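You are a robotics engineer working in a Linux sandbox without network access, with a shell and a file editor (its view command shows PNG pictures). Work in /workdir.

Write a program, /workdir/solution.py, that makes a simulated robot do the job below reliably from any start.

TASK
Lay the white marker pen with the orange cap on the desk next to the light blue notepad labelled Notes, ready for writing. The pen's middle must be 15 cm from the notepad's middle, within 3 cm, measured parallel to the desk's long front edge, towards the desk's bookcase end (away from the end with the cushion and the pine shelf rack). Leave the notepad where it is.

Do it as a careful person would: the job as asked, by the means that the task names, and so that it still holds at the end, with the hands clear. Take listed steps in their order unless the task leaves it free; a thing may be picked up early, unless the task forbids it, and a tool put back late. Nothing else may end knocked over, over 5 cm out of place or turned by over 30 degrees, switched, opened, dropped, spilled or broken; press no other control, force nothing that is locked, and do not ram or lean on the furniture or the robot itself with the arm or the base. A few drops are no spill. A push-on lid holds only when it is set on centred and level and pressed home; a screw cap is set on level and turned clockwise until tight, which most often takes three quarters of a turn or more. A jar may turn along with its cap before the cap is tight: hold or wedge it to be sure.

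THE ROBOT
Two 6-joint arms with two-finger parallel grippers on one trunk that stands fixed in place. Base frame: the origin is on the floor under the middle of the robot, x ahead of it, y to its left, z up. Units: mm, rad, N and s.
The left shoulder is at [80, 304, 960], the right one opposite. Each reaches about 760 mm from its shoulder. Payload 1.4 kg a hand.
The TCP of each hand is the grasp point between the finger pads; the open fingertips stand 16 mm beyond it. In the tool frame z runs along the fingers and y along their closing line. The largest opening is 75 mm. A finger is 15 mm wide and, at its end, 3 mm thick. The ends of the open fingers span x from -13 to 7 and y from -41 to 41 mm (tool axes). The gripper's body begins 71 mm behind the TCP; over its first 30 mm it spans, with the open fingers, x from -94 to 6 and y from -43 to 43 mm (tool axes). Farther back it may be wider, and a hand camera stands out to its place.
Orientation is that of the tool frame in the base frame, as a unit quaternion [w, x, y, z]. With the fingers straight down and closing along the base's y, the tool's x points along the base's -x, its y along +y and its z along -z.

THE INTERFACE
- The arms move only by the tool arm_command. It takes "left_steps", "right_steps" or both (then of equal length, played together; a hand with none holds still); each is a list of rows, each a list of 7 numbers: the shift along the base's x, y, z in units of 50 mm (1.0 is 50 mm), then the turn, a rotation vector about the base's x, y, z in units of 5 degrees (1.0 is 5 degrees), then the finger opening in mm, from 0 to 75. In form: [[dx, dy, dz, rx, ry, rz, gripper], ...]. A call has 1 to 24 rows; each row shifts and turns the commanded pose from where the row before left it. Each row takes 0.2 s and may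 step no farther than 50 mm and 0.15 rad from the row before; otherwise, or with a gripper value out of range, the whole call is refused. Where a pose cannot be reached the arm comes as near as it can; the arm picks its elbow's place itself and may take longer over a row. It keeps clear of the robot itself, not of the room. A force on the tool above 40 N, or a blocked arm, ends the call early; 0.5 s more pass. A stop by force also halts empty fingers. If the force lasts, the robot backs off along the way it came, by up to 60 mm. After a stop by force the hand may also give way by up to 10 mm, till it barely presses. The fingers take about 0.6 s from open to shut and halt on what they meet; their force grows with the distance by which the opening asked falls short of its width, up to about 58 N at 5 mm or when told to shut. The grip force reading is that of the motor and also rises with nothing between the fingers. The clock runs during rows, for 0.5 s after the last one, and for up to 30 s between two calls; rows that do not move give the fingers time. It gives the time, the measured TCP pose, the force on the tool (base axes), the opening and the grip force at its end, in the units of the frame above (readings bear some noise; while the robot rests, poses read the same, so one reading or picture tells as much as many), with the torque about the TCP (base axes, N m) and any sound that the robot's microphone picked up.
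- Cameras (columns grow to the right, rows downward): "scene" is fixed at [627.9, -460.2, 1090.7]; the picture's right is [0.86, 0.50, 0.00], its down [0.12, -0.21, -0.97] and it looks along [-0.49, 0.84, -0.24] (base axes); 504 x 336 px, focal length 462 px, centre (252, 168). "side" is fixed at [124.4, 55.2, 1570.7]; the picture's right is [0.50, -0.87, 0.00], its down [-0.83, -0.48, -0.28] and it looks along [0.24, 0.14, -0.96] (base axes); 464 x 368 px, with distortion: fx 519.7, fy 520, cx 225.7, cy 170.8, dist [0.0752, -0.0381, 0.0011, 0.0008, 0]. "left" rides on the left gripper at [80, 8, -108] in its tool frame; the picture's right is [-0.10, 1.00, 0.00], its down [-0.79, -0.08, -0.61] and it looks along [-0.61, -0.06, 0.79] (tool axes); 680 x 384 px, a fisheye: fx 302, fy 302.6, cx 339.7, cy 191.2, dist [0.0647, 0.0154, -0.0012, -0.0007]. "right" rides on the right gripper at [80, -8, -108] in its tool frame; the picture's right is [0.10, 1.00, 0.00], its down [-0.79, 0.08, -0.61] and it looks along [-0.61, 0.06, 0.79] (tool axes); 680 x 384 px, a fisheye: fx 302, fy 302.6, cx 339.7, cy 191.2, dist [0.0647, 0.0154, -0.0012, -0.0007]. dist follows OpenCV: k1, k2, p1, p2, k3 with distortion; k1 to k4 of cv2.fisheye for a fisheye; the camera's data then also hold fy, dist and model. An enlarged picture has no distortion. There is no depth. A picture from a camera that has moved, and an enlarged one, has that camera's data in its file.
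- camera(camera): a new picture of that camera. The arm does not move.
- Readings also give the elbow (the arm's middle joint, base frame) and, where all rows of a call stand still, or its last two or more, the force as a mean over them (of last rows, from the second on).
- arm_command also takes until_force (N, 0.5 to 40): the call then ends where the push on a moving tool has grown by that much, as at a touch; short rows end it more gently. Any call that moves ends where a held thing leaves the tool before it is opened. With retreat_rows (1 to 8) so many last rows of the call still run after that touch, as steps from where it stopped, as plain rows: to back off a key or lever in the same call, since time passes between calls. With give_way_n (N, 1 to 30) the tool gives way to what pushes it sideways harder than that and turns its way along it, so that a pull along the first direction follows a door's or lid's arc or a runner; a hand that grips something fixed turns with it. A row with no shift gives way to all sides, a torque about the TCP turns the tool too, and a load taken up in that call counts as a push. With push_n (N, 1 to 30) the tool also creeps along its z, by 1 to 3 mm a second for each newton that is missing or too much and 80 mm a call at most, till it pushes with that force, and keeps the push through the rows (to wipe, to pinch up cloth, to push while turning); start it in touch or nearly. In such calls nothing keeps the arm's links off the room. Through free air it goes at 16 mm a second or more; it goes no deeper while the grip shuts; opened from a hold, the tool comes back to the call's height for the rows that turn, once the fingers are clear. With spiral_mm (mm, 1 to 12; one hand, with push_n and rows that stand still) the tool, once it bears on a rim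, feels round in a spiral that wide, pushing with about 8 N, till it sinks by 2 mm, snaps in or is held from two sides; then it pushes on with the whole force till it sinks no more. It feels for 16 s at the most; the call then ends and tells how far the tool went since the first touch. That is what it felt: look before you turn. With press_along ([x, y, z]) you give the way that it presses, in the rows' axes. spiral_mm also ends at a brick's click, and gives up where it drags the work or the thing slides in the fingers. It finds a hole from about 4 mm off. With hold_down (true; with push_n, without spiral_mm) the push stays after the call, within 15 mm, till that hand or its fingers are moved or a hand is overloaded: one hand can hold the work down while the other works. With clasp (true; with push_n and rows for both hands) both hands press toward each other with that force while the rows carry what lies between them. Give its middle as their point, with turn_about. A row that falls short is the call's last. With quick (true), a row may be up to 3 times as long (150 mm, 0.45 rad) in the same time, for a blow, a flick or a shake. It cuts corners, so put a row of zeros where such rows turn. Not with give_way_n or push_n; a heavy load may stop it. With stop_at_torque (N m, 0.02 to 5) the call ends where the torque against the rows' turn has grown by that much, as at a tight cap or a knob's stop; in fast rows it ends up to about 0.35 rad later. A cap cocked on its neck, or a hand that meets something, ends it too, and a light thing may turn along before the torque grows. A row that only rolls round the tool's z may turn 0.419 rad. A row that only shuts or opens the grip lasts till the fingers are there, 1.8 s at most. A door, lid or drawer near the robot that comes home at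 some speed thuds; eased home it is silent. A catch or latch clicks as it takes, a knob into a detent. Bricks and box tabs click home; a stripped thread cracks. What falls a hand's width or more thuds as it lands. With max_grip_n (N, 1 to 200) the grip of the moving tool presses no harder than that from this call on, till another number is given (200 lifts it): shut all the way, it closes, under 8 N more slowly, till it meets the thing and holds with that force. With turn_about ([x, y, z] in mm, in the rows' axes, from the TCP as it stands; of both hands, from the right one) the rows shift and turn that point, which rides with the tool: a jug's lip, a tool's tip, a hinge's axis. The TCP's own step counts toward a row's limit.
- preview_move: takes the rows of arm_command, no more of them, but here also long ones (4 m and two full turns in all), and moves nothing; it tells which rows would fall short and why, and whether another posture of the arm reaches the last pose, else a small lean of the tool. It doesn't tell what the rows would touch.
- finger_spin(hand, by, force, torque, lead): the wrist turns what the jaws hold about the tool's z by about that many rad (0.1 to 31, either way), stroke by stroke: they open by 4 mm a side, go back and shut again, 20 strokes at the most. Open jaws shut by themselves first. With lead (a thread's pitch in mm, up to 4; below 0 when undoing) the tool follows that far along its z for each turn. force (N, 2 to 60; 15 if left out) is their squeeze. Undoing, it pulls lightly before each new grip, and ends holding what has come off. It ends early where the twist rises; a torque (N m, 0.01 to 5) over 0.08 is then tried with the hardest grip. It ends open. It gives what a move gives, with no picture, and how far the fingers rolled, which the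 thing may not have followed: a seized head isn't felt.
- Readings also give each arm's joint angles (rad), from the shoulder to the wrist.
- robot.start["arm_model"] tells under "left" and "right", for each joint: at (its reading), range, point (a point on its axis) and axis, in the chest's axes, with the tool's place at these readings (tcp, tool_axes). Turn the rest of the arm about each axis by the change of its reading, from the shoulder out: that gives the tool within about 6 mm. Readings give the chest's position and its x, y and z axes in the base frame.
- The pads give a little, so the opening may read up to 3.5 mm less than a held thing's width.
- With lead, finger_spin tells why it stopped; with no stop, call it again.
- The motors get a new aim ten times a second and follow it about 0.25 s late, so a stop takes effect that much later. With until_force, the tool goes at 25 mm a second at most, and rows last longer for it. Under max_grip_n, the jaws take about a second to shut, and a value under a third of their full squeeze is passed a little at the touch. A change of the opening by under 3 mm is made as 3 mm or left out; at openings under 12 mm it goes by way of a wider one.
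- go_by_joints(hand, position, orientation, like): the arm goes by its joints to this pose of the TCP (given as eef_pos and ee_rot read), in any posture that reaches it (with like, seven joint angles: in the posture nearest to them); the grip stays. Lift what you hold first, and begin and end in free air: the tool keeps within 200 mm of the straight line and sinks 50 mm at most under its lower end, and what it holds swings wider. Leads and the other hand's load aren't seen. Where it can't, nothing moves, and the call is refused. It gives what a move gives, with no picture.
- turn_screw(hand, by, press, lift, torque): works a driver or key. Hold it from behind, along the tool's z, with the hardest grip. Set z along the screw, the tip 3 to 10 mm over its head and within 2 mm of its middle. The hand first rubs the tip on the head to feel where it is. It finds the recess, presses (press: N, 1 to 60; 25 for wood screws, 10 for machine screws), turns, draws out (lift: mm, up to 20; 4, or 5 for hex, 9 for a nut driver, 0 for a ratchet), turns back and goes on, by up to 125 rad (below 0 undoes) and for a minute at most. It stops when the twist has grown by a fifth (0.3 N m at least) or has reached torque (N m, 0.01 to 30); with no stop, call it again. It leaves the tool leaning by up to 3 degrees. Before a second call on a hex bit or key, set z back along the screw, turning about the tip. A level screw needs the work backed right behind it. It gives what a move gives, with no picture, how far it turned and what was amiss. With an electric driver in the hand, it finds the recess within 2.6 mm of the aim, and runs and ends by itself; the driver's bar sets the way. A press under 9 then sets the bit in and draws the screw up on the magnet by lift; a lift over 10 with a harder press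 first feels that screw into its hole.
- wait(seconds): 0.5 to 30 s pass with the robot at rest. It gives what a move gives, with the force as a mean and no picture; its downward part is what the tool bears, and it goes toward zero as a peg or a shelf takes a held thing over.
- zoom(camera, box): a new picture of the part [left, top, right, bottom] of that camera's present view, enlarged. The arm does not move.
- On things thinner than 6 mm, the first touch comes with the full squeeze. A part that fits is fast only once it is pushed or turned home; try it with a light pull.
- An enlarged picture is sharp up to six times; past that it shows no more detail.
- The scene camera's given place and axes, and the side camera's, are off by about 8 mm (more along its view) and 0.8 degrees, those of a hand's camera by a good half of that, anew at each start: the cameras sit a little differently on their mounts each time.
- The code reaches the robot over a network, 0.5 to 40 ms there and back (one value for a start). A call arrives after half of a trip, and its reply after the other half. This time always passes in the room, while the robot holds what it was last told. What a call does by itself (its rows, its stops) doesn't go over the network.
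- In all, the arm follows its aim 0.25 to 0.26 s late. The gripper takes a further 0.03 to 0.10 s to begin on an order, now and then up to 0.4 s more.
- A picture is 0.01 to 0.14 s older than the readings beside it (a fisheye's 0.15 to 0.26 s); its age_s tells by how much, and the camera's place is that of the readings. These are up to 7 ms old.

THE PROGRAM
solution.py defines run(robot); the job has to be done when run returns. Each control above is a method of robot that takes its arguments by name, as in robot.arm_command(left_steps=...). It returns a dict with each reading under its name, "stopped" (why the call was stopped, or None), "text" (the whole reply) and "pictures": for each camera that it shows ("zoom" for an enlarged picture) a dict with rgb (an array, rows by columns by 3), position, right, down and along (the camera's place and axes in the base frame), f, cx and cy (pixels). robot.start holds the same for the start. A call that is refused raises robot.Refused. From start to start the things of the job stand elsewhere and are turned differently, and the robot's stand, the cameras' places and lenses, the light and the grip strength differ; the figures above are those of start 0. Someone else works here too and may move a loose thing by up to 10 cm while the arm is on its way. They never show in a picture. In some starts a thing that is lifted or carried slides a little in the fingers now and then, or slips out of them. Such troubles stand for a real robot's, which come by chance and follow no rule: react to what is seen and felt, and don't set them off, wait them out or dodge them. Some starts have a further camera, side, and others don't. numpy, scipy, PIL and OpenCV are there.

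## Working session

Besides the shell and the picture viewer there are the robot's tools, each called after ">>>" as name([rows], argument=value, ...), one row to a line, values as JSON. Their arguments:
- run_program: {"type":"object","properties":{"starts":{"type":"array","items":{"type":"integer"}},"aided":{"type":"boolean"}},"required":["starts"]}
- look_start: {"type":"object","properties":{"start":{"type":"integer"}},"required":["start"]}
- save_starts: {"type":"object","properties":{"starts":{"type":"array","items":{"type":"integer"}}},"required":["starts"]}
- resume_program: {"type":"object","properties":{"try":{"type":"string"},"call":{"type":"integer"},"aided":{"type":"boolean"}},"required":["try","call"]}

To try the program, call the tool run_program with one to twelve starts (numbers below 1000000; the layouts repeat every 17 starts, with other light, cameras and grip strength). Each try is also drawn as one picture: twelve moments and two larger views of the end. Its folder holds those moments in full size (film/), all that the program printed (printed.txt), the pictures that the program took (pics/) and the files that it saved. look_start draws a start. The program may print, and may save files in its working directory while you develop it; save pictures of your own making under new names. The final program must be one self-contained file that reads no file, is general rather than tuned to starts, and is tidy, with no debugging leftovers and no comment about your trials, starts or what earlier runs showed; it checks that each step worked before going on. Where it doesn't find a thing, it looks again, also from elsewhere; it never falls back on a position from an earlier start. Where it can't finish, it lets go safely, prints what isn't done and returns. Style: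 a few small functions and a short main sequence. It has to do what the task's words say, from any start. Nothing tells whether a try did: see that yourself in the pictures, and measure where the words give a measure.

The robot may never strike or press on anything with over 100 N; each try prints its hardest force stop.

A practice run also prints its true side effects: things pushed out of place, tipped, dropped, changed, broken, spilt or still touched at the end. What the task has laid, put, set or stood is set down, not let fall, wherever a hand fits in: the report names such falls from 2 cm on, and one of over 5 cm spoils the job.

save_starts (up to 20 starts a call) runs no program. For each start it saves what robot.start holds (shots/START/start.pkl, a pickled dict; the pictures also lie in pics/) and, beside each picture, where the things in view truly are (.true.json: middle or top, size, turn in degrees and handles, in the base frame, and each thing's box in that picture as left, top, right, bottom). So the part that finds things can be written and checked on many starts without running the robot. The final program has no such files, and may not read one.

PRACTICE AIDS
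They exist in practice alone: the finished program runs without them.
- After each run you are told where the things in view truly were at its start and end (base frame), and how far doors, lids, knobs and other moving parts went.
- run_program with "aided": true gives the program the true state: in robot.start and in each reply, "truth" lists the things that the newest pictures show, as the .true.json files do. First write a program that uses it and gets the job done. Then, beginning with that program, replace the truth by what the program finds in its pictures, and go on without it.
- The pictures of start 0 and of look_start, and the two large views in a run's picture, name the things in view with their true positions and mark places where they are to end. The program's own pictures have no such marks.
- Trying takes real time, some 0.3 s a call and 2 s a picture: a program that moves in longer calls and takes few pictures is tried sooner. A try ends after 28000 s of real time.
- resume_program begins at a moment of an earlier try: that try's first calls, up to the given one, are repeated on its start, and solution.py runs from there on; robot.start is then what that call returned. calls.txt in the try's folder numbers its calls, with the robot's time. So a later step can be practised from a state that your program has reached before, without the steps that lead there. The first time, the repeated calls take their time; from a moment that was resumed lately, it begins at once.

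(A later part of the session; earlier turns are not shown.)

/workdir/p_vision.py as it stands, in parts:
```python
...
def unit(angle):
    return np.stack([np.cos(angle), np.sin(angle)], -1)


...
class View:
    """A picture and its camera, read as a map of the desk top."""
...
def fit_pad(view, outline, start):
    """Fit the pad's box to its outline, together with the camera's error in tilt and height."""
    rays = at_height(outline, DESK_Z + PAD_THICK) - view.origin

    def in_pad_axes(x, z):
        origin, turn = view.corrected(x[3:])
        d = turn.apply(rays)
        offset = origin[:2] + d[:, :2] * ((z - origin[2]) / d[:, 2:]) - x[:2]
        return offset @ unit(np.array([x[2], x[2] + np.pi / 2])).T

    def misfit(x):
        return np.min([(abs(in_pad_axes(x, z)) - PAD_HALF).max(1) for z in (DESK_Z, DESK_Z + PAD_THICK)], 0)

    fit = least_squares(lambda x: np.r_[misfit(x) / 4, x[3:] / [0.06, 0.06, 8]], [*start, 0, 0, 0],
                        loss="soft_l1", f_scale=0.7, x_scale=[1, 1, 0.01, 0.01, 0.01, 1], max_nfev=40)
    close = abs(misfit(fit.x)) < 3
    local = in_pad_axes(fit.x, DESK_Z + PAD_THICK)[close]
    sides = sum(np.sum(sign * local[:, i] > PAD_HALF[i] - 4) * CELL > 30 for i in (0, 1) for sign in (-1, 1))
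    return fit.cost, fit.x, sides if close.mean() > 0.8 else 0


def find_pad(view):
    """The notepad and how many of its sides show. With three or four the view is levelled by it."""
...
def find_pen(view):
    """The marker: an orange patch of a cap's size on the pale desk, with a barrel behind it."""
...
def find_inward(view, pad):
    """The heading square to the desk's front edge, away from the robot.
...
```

>>> run_program(starts=[7,3,4,8,10,1], aided=true)

```text
start 7: the program ran to its end; ended at 50 s after 49 calls; force stops 0; side effects: none; picture: runs/006_start7/film.png
truly, at the start (base frame, mm): marker middle [683.0, -4.0, 768.0], turned -45.0 degrees; white desk wing top [742.0, 35.0, 760.0], turned -45.0 degrees; blunt pencil middle [344.0, 342.0, 764.0], turned 46.0 degrees; blunt pencil middle [359.0, 356.0, 764.0], turned 46.0 degrees; blunt pencil middle [373.0, 370.0, 764.0], turned 45.0 degrees; desk stamp drawer middle [477.0, 146.0, 650.0], slid to 0.0 (shut 0.0, open 360.0); adder equals key middle [519.0, 385.0, 795.0], slid to -0.0 (shut 0.0, open 3.0); adder plus key middle [541.0, 364.0, 795.0], slid to -0.0 (shut 0.0, open 3.0); adder zero key middle [498.0, 406.0, 795.0], slid to -0.0 (shut 0.0, open 3.0); adder clear key middle [477.0, 427.0, 795.0], slid to -0.0 (shut 0.0, open 3.0)
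truly, at the end (base frame, mm): marker middle [615.0, -78.0, 768.0], turned -42.0 degrees; white desk wing top [742.0, 35.0, 760.0], turned -45.0 degrees; blunt pencil middle [344.0, 342.0, 764.0], turned 46.0 degrees; blunt pencil middle [359.0, 356.0, 764.0], turned 46.0 degrees; blunt pencil middle [373.0, 370.0, 764.0], turned 45.0 degrees; adder clear key middle [477.0, 427.0, 795.0], slid to -0.0 (shut 0.0, open 3.0); adder zero key middle [498.0, 406.0, 795.0], slid to -0.0 (shut 0.0, open 3.0); adder equals key middle [519.0, 385.0, 795.0], slid to -0.0 (shut 0.0, open 3.0); adder one key middle [498.0, 449.0, 801.0], slid to -0.0 (shut 0.0, open 3.0); adder two key middle [519.0, 427.0, 801.0], slid to -0.0 (shut 0.0, open 3.0); adder plus key middle [541.0, 364.0, 795.0], slid to -0.0 (shut 0.0, open 3.0); adder three key middle [541.0, 406.0, 801.0], slid to -0.0 (shut 0.0, open 3.0); adder four key middle [519.0, 470.0, 807.0], slid to -0.0 (shut 0.0, open 3.0); adder five key middle [541.0, 449.0, 807.0], slid to -0.0 (shut 0.0, open 3.0); adder minus key middle [562.0, 385.0, 801.0], slid to -0.0 (shut 0.0, open 3.0); adder six key middle [562.0, 427.0, 807.0], slid to -0.0 (shut 0.0, open 3.0)
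truly, parts that move: desk stamp drawer slides from 0 (shut) to 360 (open) mm: 0 at the start, 0 to 0 on the way, 0 at the end; adder equals key slides from 0 (shut) to 3 (open) mm: -0 at the start, -0 to -0 on the way, -0 at the end; adder plus key slides from 0 (shut) to 3 (open) mm: -0 at the start, -0 to -0 on the way, -0 at the end; adder zero key slides from 0 (shut) to 3 (open) mm: -0 at the start, -0 to -0 on the way, -0 at the end; adder clear key slides from 0 (shut) to 3 (open) mm: -0 at the start, -0 to -0 on the way, -0 at the end; adder one key slides from 0 (shut) to 3 (open) mm: -0 at the start, -0 to -0 on the way, -0 at the end; adder two key slides from 0 (shut) to 3 (open) mm: -0 at the start, -0 to -0 on the way, -0 at the end; adder three key slides from 0 (shut) to 3 (open) mm: -0 at the start, -0 to -0 on the way, -0 at the end

start 3: the program ran to its end; ended at 44 s after 44 calls; force stops 0; side effects: none; picture: runs/006_start3/film.png
truly, at the start (base frame, mm): marker middle [651.0, 14.0, 768.0], turned -45.0 degrees; white desk wing top [778.0, 71.0, 760.0], turned -45.0 degrees; blunt pencil middle [380.0, 377.0, 764.0], turned 46.0 degrees; blunt pencil middle [394.0, 391.0, 764.0], turned 46.0 degrees; blunt pencil middle [408.0, 405.0, 764.0], turned 46.0 degrees; desk stamp drawer middle [512.0, 182.0, 650.0], slid to 0.0 (shut 0.0, open 360.0); letter scale switch middle [627.0, 321.0, 793.0], slid to 0.0 (shut 0.0, open 14.0); adder plus key middle [576.0, 399.0, 795.0], slid to -0.0 (shut 0.0, open 3.0); adder equals key middle [554.0, 421.0, 795.0], slid to -0.0 (shut 0.0, open 3.0); adder zero key middle [533.0, 442.0, 795.0], slid to -0.0 (shut 0.0, open 3.0); adder clear key middle [512.0, 463.0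, 795.0], slid to -0.0 (shut 0.0, open 3.0); adder minus key middle [597.0, 421.0, 801.0], slid to -0.0 (shut 0.0, open 3.0); adder three key middle [576.0, 442.0, 801.0], slid to -0.0 (shut 0.0, open 3.0); adder two key middle [554.0, 463.0, 801.0], slid to -0.0 (shut 0.0, open 3.0); adder one key middle [533.0, 484.0, 801.0], slid to -0.0 (shut 0.0, open 3.0)
truly, at the end (base frame, mm): marker middle [635.0, -50.0, 768.0], turned -41.0 degrees; white desk wing top [778.0, 71.0, 760.0], turned -45.0 degrees; blunt pencil middle [380.0, 377.0, 764.0], turned 46.0 degrees; blunt pencil middle [394.0, 391.0, 764.0], turned 46.0 degrees; blunt pencil middle [408.0, 405.0, 764.0], turned 46.0 degrees; adder clear key middle [512.0, 463.0, 795.0], slid to -0.0 (shut 0.0, open 3.0); adder zero key middle [533.0, 442.0, 795.0], slid to -0.0 (shut 0.0, open 3.0); adder equals key middle [554.0, 421.0, 795.0], slid to -0.0 (shut 0.0, open 3.0); adder one key middle [533.0, 484.0, 801.0], slid to -0.0 (shut 0.0, open 3.0); adder two key middle [554.0, 463.0, 801.0], slid to -0.0 (shut 0.0, open 3.0); adder plus key middle [576.0, 399.0, 795.0], slid to -0.0 (shut 0.0, open 3.0); adder three key middle [576.0, 442.0, 801.0], slid to -0.0 (shut 0.0, open 3.0); adder four key middle [554.0, 505.0, 807.0], slid to -0.0 (shut 0.0, open 3.0); adder minus key middle [597.0, 421.0, 801.0], slid to -0.0 (shut 0.0, open 3.0); adder five key middle [576.0, 484.0, 807.0], slid to -0.0 (shut 0.0, open 3.0); adder six key middle [597.0, 463.0, 807.0], slid to -0.0 (shut 0.0, open 3.0)
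truly, parts that move: desk stamp drawer slides from 0 (shut) to 360 (open) mm: 0 at the start, 0 to 0 on the way, 0 at the end; letter scale switch slides from 0 (shut) to 14 (open) mm: 0 at the start, 0 to 0 on the way, 0 at the end; adder plus key slides from 0 (shut) to 3 (open) mm: -0 at the start, -0 to -0 on the way, -0 at the end; adder equals key slides from 0 (shut) to 3 (open) mm: -0 at the start, -0 to -0 on the way, -0 at the end; adder zero key slides from 0 (shut) to 3 (open) mm: -0 at the start, -0 to -0 on the way, -0 at the end; adder clear key slides from 0 (shut) to 3 (open) mm: -0 at the start, -0 to -0 on the way, -0 at the end; adder minus key slides from 0 (shut) to 3 (open) mm: -0 at the start, -0 to -0 on the way, -0 at the end; adder three key slides from 0 (shut) to 3 (open) mm: -0 at the start, -0 to -0 on the way, -0 at the end

start 4: the program ran to its end; ended at 45 s after 42 calls; force stops 0; side effects: none; picture: runs/006_start4/film.png
truly, at the start (base frame, mm): marker middle [423.0, 127.0, 768.0], turned -45.0 degrees; white desk wing top [742.0, 35.0, 760.0], turned -45.0 degrees; blunt pencil middle [344.0, 342.0, 764.0], turned 46.0 degrees; blunt pencil middle [359.0, 356.0, 764.0], turned 46.0 degrees; blunt pencil middle [373.0, 370.0, 764.0], turned 45.0 degrees; letter scale switch middle [592.0, 285.0, 793.0], slid to 0.0 (shut 0.0, open 14.0); adder plus key middle [541.0, 364.0, 795.0], slid to -0.0 (shut 0.0, open 3.0); desk stamp drawer middle [477.0, 146.0, 650.0], slid to 0.0 (shut 0.0, open 360.0); adder equals key middle [519.0, 385.0, 795.0], slid to -0.0 (shut 0.0, open 3.0); adder zero key middle [498.0, 406.0, 795.0], slid to -0.0 (shut 0.0, open 3.0); adder clear key middle [477.0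, 427.0, 795.0], slid to -0.0 (shut 0.0, open 3.0); adder minus key middle [562.0, 385.0, 801.0], slid to -0.0 (shut 0.0, open 3.0); adder three key middle [541.0, 406.0, 801.0], slid to -0.0 (shut 0.0, open 3.0); adder two key middle [519.0, 427.0, 801.0], slid to -0.0 (shut 0.0, open 3.0); adder one key middle [498.0, 449.0, 801.0], slid to -0.0 (shut 0.0, open 3.0); tare key middle [678.0, 204.0, 789.0], slid to -0.0 (shut 0.0, open 3.0)
truly, at the end (base frame, mm): marker middle [650.0, -188.0, 768.0], turned -47.0 degrees; white desk wing top [742.0, 35.0, 760.0], turned -45.0 degrees; blunt pencil middle [344.0, 342.0, 764.0], turned 46.0 degrees; blunt pencil middle [359.0, 356.0, 764.0], turned 46.0 degrees; blunt pencil middle [373.0, 370.0, 764.0], turned 45.0 degrees; adder clear key middle [477.0, 427.0, 795.0], slid to -0.0 (shut 0.0, open 3.0); adder zero key middle [498.0, 406.0, 795.0], slid to -0.0 (shut 0.0, open 3.0); adder equals key middle [519.0, 385.0, 795.0], slid to -0.0 (shut 0.0, open 3.0); adder one key middle [498.0, 449.0, 801.0], slid to -0.0 (shut 0.0, open 3.0); adder two key middle [519.0, 427.0, 801.0], slid to -0.0 (shut 0.0, open 3.0); adder plus key middle [541.0, 364.0, 795.0], slid to -0.0 (shut 0.0, open 3.0); adder three key middle [541.0, 406.0, 801.0], slid to -0.0 (shut 0.0, open 3.0); adder four key middle [519.0, 470.0, 807.0], slid to -0.0 (shut 0.0, open 3.0); adder five key middle [541.0, 449.0, 807.0], slid to -0.0 (shut 0.0, open 3.0); adder minus key middle [562.0, 385.0, 801.0], slid to -0.0 (shut 0.0, open 3.0); adder six key middle [562.0, 427.0, 807.0], slid to -0.0 (shut 0.0, open 3.0)
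truly, parts that move: letter scale switch slides from 0 (shut) to 14 (open) mm: 0 at the start, 0 to 0 on the way, 0 at the end; adder plus key slides from 0 (shut) to 3 (open) mm: -0 at the start, -0 to -0 on the way, -0 at the end; desk stamp drawer slides from 0 (shut) to 360 (open) mm: 0 at the start, 0 to 0 on the way, 0 at the end; adder equals key slides from 0 (shut) to 3 (open) mm: -0 at the start, -0 to -0 on the way, -0 at the end; adder zero key slides from 0 (shut) to 3 (open) mm: -0 at the start, -0 to -0 on the way, -0 at the end; adder clear key slides from 0 (shut) to 3 (open) mm: -0 at the start, -0 to -0 on the way, -0 at the end; adder minus key slides from 0 (shut) to 3 (open) mm: -0 at the start, -0 to -0 on the way, -0 at the end; adder three key slides from 0 (shut) to 3 (open) mm: -0 at the start, -0 to -0 on the way, -0 at the end

start 8: the program crashed; ended at 9 s after 9 calls; force stops 0; side effects: none; picture: runs/006_start8/film.png
truly, at the start (base frame, mm): marker middle [335.0, 276.0, 768.0], turned -45.0 degrees; white desk wing top [778.0, 71.0, 760.0], turned -45.0 degrees; blunt pencil middle [380.0, 377.0, 764.0], turned 46.0 degrees; blunt pencil middle [394.0, 391.0, 764.0], turned 46.0 degrees; blunt pencil middle [408.0, 405.0, 764.0], turned 46.0 degrees; adder clear key middle [512.0, 463.0, 795.0], slid to -0.0 (shut 0.0, open 3.0); adder zero key middle [533.0, 442.0, 795.0], slid to -0.0 (shut 0.0, open 3.0); adder one key middle [533.0, 484.0, 801.0], slid to -0.0 (shut 0.0, open 3.0); adder equals key middle [554.0, 421.0, 795.0], slid to -0.0 (shut 0.0, open 3.0); adder two key middle [554.0, 463.0, 801.0], slid to -0.0 (shut 0.0, open 3.0); adder four key middle [554.0, 505.0, 807.0], slid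 to -0.0 (shut 0.0, open 3.0); adder three key middle [576.0, 442.0, 801.0], slid to -0.0 (shut 0.0, open 3.0); adder plus key middle [576.0, 399.0, 795.0], slid to -0.0 (shut 0.0, open 3.0); adder five key middle [576.0, 484.0, 807.0], slid to -0.0 (shut 0.0, open 3.0); shavings drawer middle [486.0, 613.0, 784.0], slid to 0.0 (shut 0.0, open 56.0); pencil sharpener middle [502.0, 630.0, 822.0], turned -45.0 degrees
truly, at the end (base frame, mm): marker middle [335.0, 276.0, 768.0], turned -45.0 degrees; white desk wing top [778.0, 71.0, 760.0], turned -45.0 degrees; blunt pencil middle [380.0, 377.0, 764.0], turned 46.0 degrees; blunt pencil middle [394.0, 391.0, 764.0], turned 46.0 degrees; blunt pencil middle [408.0, 405.0, 764.0], turned 46.0 degrees; adder clear key middle [512.0, 463.0, 795.0], slid to -0.0 (shut 0.0, open 3.0); adder zero key middle [533.0, 442.0, 795.0], slid to -0.0 (shut 0.0, open 3.0); adder equals key middle [554.0, 421.0, 795.0], slid to -0.0 (shut 0.0, open 3.0); adder one key middle [533.0, 484.0, 801.0], slid to -0.0 (shut 0.0, open 3.0); adder two key middle [554.0, 463.0, 801.0], slid to -0.0 (shut 0.0, open 3.0); adder plus key middle [576.0, 399.0, 795.0], slid to -0.0 (shut 0.0, open 3.0); adder three key middle [576.0, 442.0, 801.0], slid to -0.0 (shut 0.0, open 3.0); adder four key middle [554.0, 505.0, 807.0], slid to -0.0 (shut 0.0, open 3.0); adder minus key middle [597.0, 421.0, 801.0], slid to -0.0 (shut 0.0, open 3.0); adder five key middle [576.0, 484.0, 807.0], slid to -0.0 (shut 0.0, open 3.0); adder six key middle [597.0, 463.0, 807.0], slid to -0.0 (shut 0.0, open 3.0)
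truly, parts that move: adder clear key slides from 0 (shut) to 3 (open) mm: -0 at the start, -0 to -0 on the way, -0 at the end; adder zero key slides from 0 (shut) to 3 (open) mm: -0 at the start, -0 to -0 on the way, -0 at the end; adder one key slides from 0 (shut) to 3 (open) mm: -0 at the start, -0 to -0 on the way, -0 at the end; adder equals key slides from 0 (shut) to 3 (open) mm: -0 at the start, -0 to -0 on the way, -0 at the end; adder two key slides from 0 (shut) to 3 (open) mm: -0 at the start, -0 to -0 on the way, -0 at the end; adder four key slides from 0 (shut) to 3 (open) mm: -0 at the start, -0 to -0 on the way, -0 at the end; adder three key slides from 0 (shut) to 3 (open) mm: -0 at the start, -0 to -0 on the way, -0 at the end; adder plus key slides from 0 (shut) to 3 (open) mm: -0 at the start, -0 to -0 on the way, -0 at the end
Traceback (most recent call last):
  File "solution.py", line 424, in run
    _run(rec)
    ~~~~^^^^^
  File "solution.py", line 383, in run
    goal = Thing(np.array(T['jotter']['centre'][:2]) + 150 * unit(inward + np.pi / 2), inward)
                          ~^^^^^^^^^^
KeyError: 'jotter'

start 10: the program ran to its end; ended at 50 s after 53 calls; force stops 0; side effects: none; picture: runs/006_start10/film.png
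truly, at the start (base frame, mm): marker middle [410.0, 66.0, 768.0], turned -90.0 degrees; white desk wing top [650.0, 0.0, 760.0], turned -90.0 degrees; jotter middle [522.0, -238.0, 764.0], turned -90.0 degrees; desk card drawer middle [541.0, -386.0, 650.0], slid to 0.0 (shut 0.0, open 360.0); desk stamp drawer middle [541.0, 266.0, 650.0], slid to 0.0 (shut 0.0, open 360.0); tare key middle [723.0, 165.0, 789.0], slid to -0.0 (shut 0.0, open 3.0)
truly, at the end (base frame, mm): marker middle [519.0, -92.0, 768.0], turned -93.0 degrees; white desk wing top [650.0, 0.0, 760.0], turned -90.0 degrees; jotter middle [522.0, -238.0, 764.0], turned -90.0 degrees; blunt pencil middle [585.0, 498.0, 764.0], turned 1.0 degrees; blunt pencil middle [605.0, 498.0, 764.0], turned 1.0 degrees; desk card drawer middle [541.0, -386.0, 650.0], slid to 0.0 (shut 0.0, open 360.0); desk stamp drawer middle [541.0, 266.0, 650.0], slid to 0.0 (shut 0.0, open 360.0); blunt pencil middle [625.0, 498.0, 764.0], turned 0.0 degrees; ink pad middle [630.0, -518.0, 767.0], turned -90.0 degrees
truly, parts that move: desk card drawer slides from 0 (shut) to 360 (open) mm: 0 at the start, 0 to 0 on the way, 0 at the end; desk stamp drawer slides from 0 (shut) to 360 (open) mm: 0 at the start, 0 to 0 on the way, 0 at the end; tare key slides from 0 (shut) to 3 (open) mm: -0 at the start, -0 to -0 on the way, -0 at the end; hole punch lever turns from 0 (shut) to 20 (open) degrees: -0 at the start, -0 to -0 on the way, -0 at the end; letter scale switch slides from 0 (shut) to 14 (open) mm: 0 at the start, 0 to 0 on the way, 0 at the end; adder plus key slides from 0 (shut) to 3 (open) mm: -0 at the start, -0 to -0 on the way, -0 at the end; adder equals key slides from 0 (shut) to 3 (open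) mm: -0 at the start, -0 to -0 on the way, -0 at the end; adder minus key slides from 0 (shut) to 3 (open) mm: -0 at the start, -0 to -0 on the way, -0 at the end

start 1: the program ran to its end; ended at 50 s after 53 calls; force stops 0; side effects: none; picture: runs/006_start1/film.png
truly, at the start (base frame, mm): marker middle [537.0, -49.0, 768.0], turned -45.0 degrees; white desk wing top [707.0, 71.0, 760.0], turned -45.0 degrees; blunt pencil middle [309.0, 377.0, 764.0], turned 46.0 degrees; blunt pencil middle [323.0, 391.0, 764.0], turned 46.0 degrees; desk stamp drawer middle [442.0, 182.0, 650.0], slid to 0.0 (shut 0.0, open 360.0); blunt pencil middle [337.0, 405.0, 764.0], turned 45.0 degrees; letter scale switch middle [557.0, 321.0, 793.0], slid to 0.0 (shut 0.0, open 14.0); jotter middle [621.0, -122.0, 764.0], turned -45.0 degrees; adder plus key middle [505.0, 399.0, 795.0], slid to -0.0 (shut 0.0, open 3.0); adder equals key middle [484.0, 420.0, 795.0], slid to -0.0 (shut 0.0, open 3.0); tare key middle [642.0, 239.0, 789.0], slid to -0.0 (shut 0.0, open 3.0); adder zero key middle [463.0, 442.0, 795.0], slid to -0.0 (shut 0.0, open 3.0); adder minus key middle [526.0, 420.0, 801.0], slid to -0.0 (shut 0.0, open 3.0); adder clear key middle [442.0, 463.0, 795.0], slid to -0.0 (shut 0.0, open 3.0); adder three key middle [505.0, 442.0, 801.0], slid to -0.0 (shut 0.0, open 3.0); adder two key middle [484.0, 463.0, 801.0], slid to -0.0 (shut 0.0, open 3.0)
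truly, at the end (base frame, mm): marker middle [523.0, -15.0, 768.0], turned -46.0 degrees; white desk wing top [707.0, 71.0, 760.0], turned -45.0 degrees; blunt pencil middle [309.0, 377.0, 764.0], turned 46.0 degrees; blunt pencil middle [323.0, 391.0, 764.0], turned 46.0 degrees; blunt pencil middle [337.0, 405.0, 764.0], turned 45.0 degrees; adder clear key middle [442.0, 463.0, 795.0], slid to -0.0 (shut 0.0, open 3.0); adder zero key middle [463.0, 442.0, 795.0], slid to -0.0 (shut 0.0, open 3.0); adder equals key middle [484.0, 420.0, 795.0], slid to -0.0 (shut 0.0, open 3.0); adder plus key middle [505.0, 399.0, 795.0], slid to -0.0 (shut 0.0, open 3.0); adder one key middle [463.0, 484.0, 801.0], slid to -0.0 (shut 0.0, open 3.0); adder two key middle [484.0, 463.0, 801.0], slid to -0.0 (shut 0.0, open 3.0); adder three key middle [505.0, 442.0, 801.0], slid to -0.0 (shut 0.0, open 3.0); adder minus key middle [526.0, 420.0, 801.0], slid to -0.0 (shut 0.0, open 3.0); adder four key middle [484.0, 505.0, 807.0], slid to -0.0 (shut 0.0, open 3.0); adder five key middle [505.0, 484.0, 807.0], slid to -0.0 (shut 0.0, open 3.0); adder six key middle [526.0, 463.0, 807.0], slid to -0.0 (shut 0.0, open 3.0)
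truly, parts that move: desk stamp drawer slides from 0 (shut) to 360 (open) mm: 0 at the start, 0 to 0 on the way, 0 at the end; letter scale switch slides from 0 (shut) to 14 (open) mm: 0 at the start, 0 to 0 on the way, 0 at the end; adder plus key slides from 0 (shut) to 3 (open) mm: -0 at the start, -0 to -0 on the way, -0 at the end; adder equals key slides from 0 (shut) to 3 (open) mm: -0 at the start, -0 to -0 on the way, -0 at the end; tare key slides from 0 (shut) to 3 (open) mm: -0 at the start, -0 to -0 on the way, -0 at the end; adder zero key slides from 0 (shut) to 3 (open) mm: -0 at the start, -0 to -0 on the way, -0 at the end; adder minus key slides from 0 (shut) to 3 (open) mm: -0 at the start, -0 to -0 on the way, -0 at the end; adder clear key slides from 0 (shut) to 3 (open) mm: -0 at the start, -0 to -0 on the way, -0 at the end
```

```bash
cd /workdir; for d in $(ls -d runs/* | tail -6); do echo == $d; grep -v '^park\|^overview' $d/out.txt | sed 's/Thing(middle=array(//; s/), heading=[-0-9.]*)//; s/\(felt None [-0-9]*\.[0-9]\)[0-9]*/\1/' | cut -c1-110; done
```

```text
== runs/006_start1
pen [537., -49.] goal [514.9 -15.9] off [ 22.1 -33.1]
plan right [ 0. 20.] 0 [514.9 -15.9] 0.2
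hover right [523.7 -65.3 880.3] gap 50.0 pen [537.0, -49.0, 768.0] -45.0 0
low right [534.4 -51.7 812.6] gap 50.0 pen [583.0, -1.0, 768.0] -45.0 0
pen [583.,  -1.] goal [514.9 -15.9] off [68.1 14.9]
plan right [ 0. 30.] 0 [514.9 -15.9] 0.6
hover right [568.6 -16.4 875.7] gap 50.0 pen [583.0, -1.0, 768.0] -45.0 0
low right [576.8  -3.7 817.4] gap 50.0 pen [583.0, -1.0, 768.0] -45.0 0
felt None 5.7
bottom right [578.9  -3.9 781.3] gap 50.0 pen [583.0, -1.0, 768.0] -45.0 0
carried right [510.1 -20.7 811.8] gap 13.2 pen [515.0, -20.0, 797.0] -46.0 1
felt None 7.2
pen [523., -15.] goal [514.9 -15.9] off [8.1 0.9]
== runs/006_start10
pen [410.,  66.] goal [522. -88.] off [-112.  154.]
plan right [ 0. 10.] 0 [522. -88.] 0.1
hover right [395.4  65.3 881.3] gap 49.8 pen [410.0, 66.0, 768.0] -90.0 0
low right [408.3  63.6 812.9] gap 49.8 pen [449.0, 116.0, 768.0] -90.0 0
pen [449., 116.] goal [522. -88.] off [-73. 204.]
plan right [ 0. 30.] 0 [522. -88.] 0.5
hover right [430.4 118.2 881.5] gap 50.8 pen [449.0, 116.0, 768.0] -90.0 0
low right [444.6 115.5 810.5] gap 50.8 pen [449.0, 116.0, 768.0] -90.0 0
felt None 14.1
bottom right [446.8 118.4 789.7] gap 51.0 pen [449.0, 116.0, 768.0] -90.0 0
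carried right [513.7 -89.1 813.3] gap 13.2 pen [511.0, -96.0, 795.0] -93.0 2
felt None 10.3
pen [519., -92.] goal [522. -88.] off [-3. -4.]
== runs/006_start3
pen [651.,  14.] goal [626.9 -55.9] off [24.1 69.9]
plan right [ 0. 35.] 48 [626.9 -55.9] 1.6
hover right [603.9 -34.5 881.4] gap 50.0 pen [651.0, 14.0, 768.0] -45.0 0
low right [612.9 -26.4 816.7] gap 50.0 pen [651.0, 14.0, 768.0] -45.0 0
felt None 5.5
bottom right [615.7 -24.5 780.8] gap 50.0 pen [651.0, 14.0, 768.0] -45.0 0
carried right [588.  -94.1 808.9] gap 13.3 pen [626.0, -55.0, 796.0] -41.0 1
felt None 4.7
pen [635., -50.] goal [626.9 -55.9] off [8.1 5.9]
== runs/006_start4
pen [423., 127.] goal [ 645.9 -187.9] off [-222.9  314.9]
plan right [ 0. 35.] 0 [ 645.9 -187.9] 1.0
hover right [408. 112. 878.] gap 51.0 pen [423.0, 127.0, 768.0] -45.0 0
low right [417.7 122.7 816.9] gap 51.0 pen [423.0, 127.0, 768.0] -45.0 0
felt None 11.7
bottom right [420.7 126.3 786.8] gap 51.0 pen [423.0, 127.0, 768.0] -45.0 0
carried right [ 642.3 -190.4  823.1] gap 13.2 pen [645.0, -187.0, 808.0] -47.0 3
felt None 8.9
pen [ 650., -188.] goal [ 645.9 -187.9] off [ 4.1 -0.1]
== runs/006_start7
pen [683.,  -4.] goal [608.9 -83.9] off [74.1 79.9]
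plan right [ 0. 45.] 35 [608.9 -83.9] 2.2
hover right [639.5 -46.4 880.4] gap 50.1 pen [683.0, -4.0, 768.0] -45.0 0
low right [650.1 -36.2 815. ] gap 50.1 pen [683.0, -4.0, 768.0] -45.0 0
felt None -2.1
bottom right [661.3 -30.8 772.2] gap 50.1 pen [683.0, -4.0, 768.0] -45.0 0
carried right [ 579.5 -112.9  803.8] gap 13.2 pen [605.0, -84.0, 797.0] -43.0 5
felt None -3.3
pen [615., -78.] goal [608.9 -83.9] off [6.1 5.9]
== runs/006_start8
```

```bash
cd /workdir; python3 - <<'E'
s=open('p_vision.py').read()
old=s[s.index("    fit = least_squares("):s.index("    close = abs(misfit")]
new='''    fit = least_squares(lambda x: np.r_[0.6 * np.arcsinh(misfit(x) / 2), x[3:] / [0.05, 0.05, 7]],
                        [*start, 0, 0, 0], x_scale=[1, 1, 0.01, 0.01, 0.01, 1], max_nfev=40)
'''
s=s.replace(old,new)
open('p_vision.py','w').write(s)
E
cat > evall.py <<'E'
import pickle,glob,sys,numpy as np
from p_vision import *
np.set_printoptions(suppress=True,precision=0,linewidth=220,legacy='1.25')
def wrap(a,p=360): return (a+p/2)%p-p/2
def frames(d):
    st,log=pickle.load(open(d+'/log.pkl','rb'));rd=dict(st);T={}
    for _,_,_,r in log:
        for t in r.get('truth',[]): T.setdefault(t['name'],t)
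    for i,(tag,n,k,r) in enumerate(log):
        for t in r.get('truth',[]): T[t['name']]=t
        if n=='camera':
            c=k['camera'];yield i,tag,c,View(r['pictures'][c],np.array(rd[c+'_eef_pos']) if c in('left','right') else None),dict(T),dict(rd)
        elif n!='preview_move': rd.update(r)
if __name__=='__main__':
  for d in sys.argv[2:]:
    for i,tag,c,v,T,rd in frames(d):
        if not any(x in tag for x in sys.argv[1].split(',')) or 'jotter' not in T: continue
        yaw=T['white desk wing']['yaw']+90;Rm=unit(np.radians([yaw,yaw+90]))
        pt=np.array(T['jotter']['centre'][:2]);mt=np.array(T['marker']['centre'][:2])
        pad,n=find_pad(v);pen=find_pen(v);inw=find_inward(v,pad) if pad else None
        o=f'{d[5:]:12}{i:3} {tag[-8:]:8} {c[0]}'
        o+=f' pad{n} {Rm@(pad.middle-pt)} {wrap(np.degrees(pad.heading)-yaw,180):.1f} e{np.r_[np.degrees(v.err[:2]),v.err[2]]}' if pad else ' nopad'
        if inw is not None: o+=f' | edge {np.degrees(inw)-yaw:.1f} n{len(v.e)}'
        if pen: o+=f" | pen {Rm@(pen.middle-mt)} {wrap(np.degrees(pen.heading)-T['marker']['yaw']-90):.0f} {[x[1:] for x in v.c]}"
        if pen and inw is not None: o+=f" REL {unit(np.array([inw,inw+np.pi/2]))@(pen.middle-pad.middle)-Rm@(mt-pt)}"
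        print(o)
E
python3 evall.py overview runs/004_start5 runs/006_*; python3 evall.py hover,low,bottom,carried runs/004_start5 runs/006_* | sed 's/ | edge[^|]*//; s/REL.*//'
```

```text
004_start5    8 overview r nopad | pen [29. 12.] 4 [(1071, 0.97, 0.9)]
004_start5   43 overview r pad4 [ 9. -1.] -2.1 e[-0. -1. -1.] | edge -1.9 n839 | pen [21. -0.] -0 [(580, 0.99, 1.22)] REL [7. 1.]
006_start1    8 overview r nopad
006_start1   19 overview r nopad | pen [13.  4.] 2 [(353, 0.99, 1.32)]
006_start1   51 overview r pad4 [9. 1.] 1.0 e[-0. -0. -0.] | edge 1.7 n693 | pen [7. 0.] 2 [(432, 0.99, 1.33)] REL [ 2. -1.]
006_start10   8 overview r pad4 [ 8. 18.] 3.9 e[-1.  3.  3.] | edge 4.2 n578 | pen [-14.  10.] 6 [(806, 1.0, 1.19)] REL [0. 1.]
006_start10  20 overview r pad4 [ 8. 15.] 3.8 e[-2.  2.  2.] | edge 4.0 n568 | pen [-17.   5.] 9 [(862, 1.0, 1.24)] REL [-1. -4.]
006_start10  51 overview r pad4 [ 9. 15.] 3.7 e[-2.  2.  4.] | edge 3.9 n568 | pen [ 2. 11.] 9 [(585, 0.85, 0.74)] REL [ 3. -3.]
006_start3    8 overview r nopad | pen [  3. -25.] -3 [(560, 0.97, 0.97)]
006_start3   42 overview r nopad | pen [  7. -19.] -4 [(495, 0.98, 1.32)]
006_start4    8 overview r nopad | pen [-16.  -8.] 6 [(756, 0.96, 0.94)]
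006_start4   40 overview r nopad | pen [ 8. -1.] 4 [(513, 0.99, 0.95)]
006_start7    8 overview r nopad | pen [-37.  -9.] -3 [(421, 0.99, 0.8)]
006_start7   47 overview r nopad | pen [-25.  -7.] -3 [(488, 0.99, 1.15)]
004_start5   11 hover    r nopad | pen [21. 14.] -2 [(650, 0.96, 2.1)]
004_start5   16 low      r nopad | pen [33. 11.] -2 [(788, 0.96, 1.33)]
004_start5   20 bottom   r nopad | pen [52. 35.] -27 [(817, 0.96, 0.47)]
004_start5   30 carried  r pad3 [ 8. -2.] -1.7 e[-2. -1. -1.]
006_start1   11 hover    r pad3 [13.  3.] 1.1 e[-0.  1.  1.] | pen [12.  6.] 2 [(392, 0.97, 2.68)]
006_start1   15 low      r pad3 [16.  2.] 1.0 e[0. 1. 2.] | pen [24.  9.] 2 [(470, 0.98, 2.41)]
006_start1   22 hover    r pad3 [13.  2.] 0.9 e[ 0.  1. -0.] | pen [17.  7.] 2 [(439, 0.95, 2.38)]
006_start1   25 low      r pad2 [9. 1.] 2.4 e[-1.  1. -4.] | pen [26.  7.] 2 [(513, 0.96, 2.51)]
006_start1   33 bottom   r pad2 [12.  2.] 0.5 e[ 0.  1. -1.] | pen [37.  7.] 2 [(592, 0.98, 2.18)]
006_start1   39 carried  r pad3 [23. -3.] 0.2 e[0. 1. 1.]
006_start10  11 hover    r pad4 [24. 16.] 4.2 e[-4.  3. -2.]| pen [-0. 16.] 4 [(585, 1.0, 1.75)] 
006_start10  16 low      r pad4 [30.  6.] 5.2 e[-4.  3. -2.]
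006_start10  23 hover    r pad3 [ 45. -10.] 3.8 e[-2.  3.  4.] | pen [17. 22.] 3 [(688, 1.0, 1.75)]
006_start10  28 low      r pad3 [ 93. -57.] 0.9 e[-2.  2. 12.] | pen [57. 27.] 3 [(1033, 0.89, 1.43)]
006_start10  33 bottom   r pad1 [-271.  263.] 62.6 e[  2. -14. -42.] | pen [58. 23.] 8 [(1089, 0.91, 0.64)]
006_start10  38 carried  r pad3 [27.  2.] 2.7 e[-0.  3.  0.]
006_start3   11 hover    r pad3 [-3. -7.] -4.0 e[-1. -0.  0.] | pen [21. -1.] -4 [(623, 0.95, 2.26)]
006_start3   14 low      r pad3 [ 11. -15.] -5.2 e[ 0. -0.  3.] | pen [54.  1.] -3 [(871, 0.97, 1.79)]
006_start3   21 bottom   r pad3 [ 32. -31.] -7.6 e[ 1. -0.  4.] | pen [119.   8.] -8 [(1492, 0.97, 0.58)]
006_start3   29 carried  r pad3 [  7. -16.] -4.6 e[-0. -0. -1.]
006_start4   11 hover    r nopad | pen [33.  8.] 3 [(731, 1.0, 2.05)]
006_start4   14 low      r nopad | pen [46.  9.] 3 [(871, 0.99, 1.46)]
006_start4   20 bottom   r nopad | pen [75. 10.] 6 [(1199, 0.98, 0.93)]
006_start4   26 carried  r pad3 [ 28. -11.] 1.2 e[1. 3. 4.]
006_start7   11 hover    r nopad | pen [-19.   1.] -3 [(464, 1.0, 1.74)]
006_start7   14 low      r pad2 [-123.   42.] 34.9 e[ 10.  -9. -35.] | pen [-23.  -0.] -3 [(416, 0.97, 1.68)]
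006_start7   25 bottom   r nopad
006_start7   33 carried  r pad3 [ 11. -20.] -2.6 e[ 0. -3. 14.]
```

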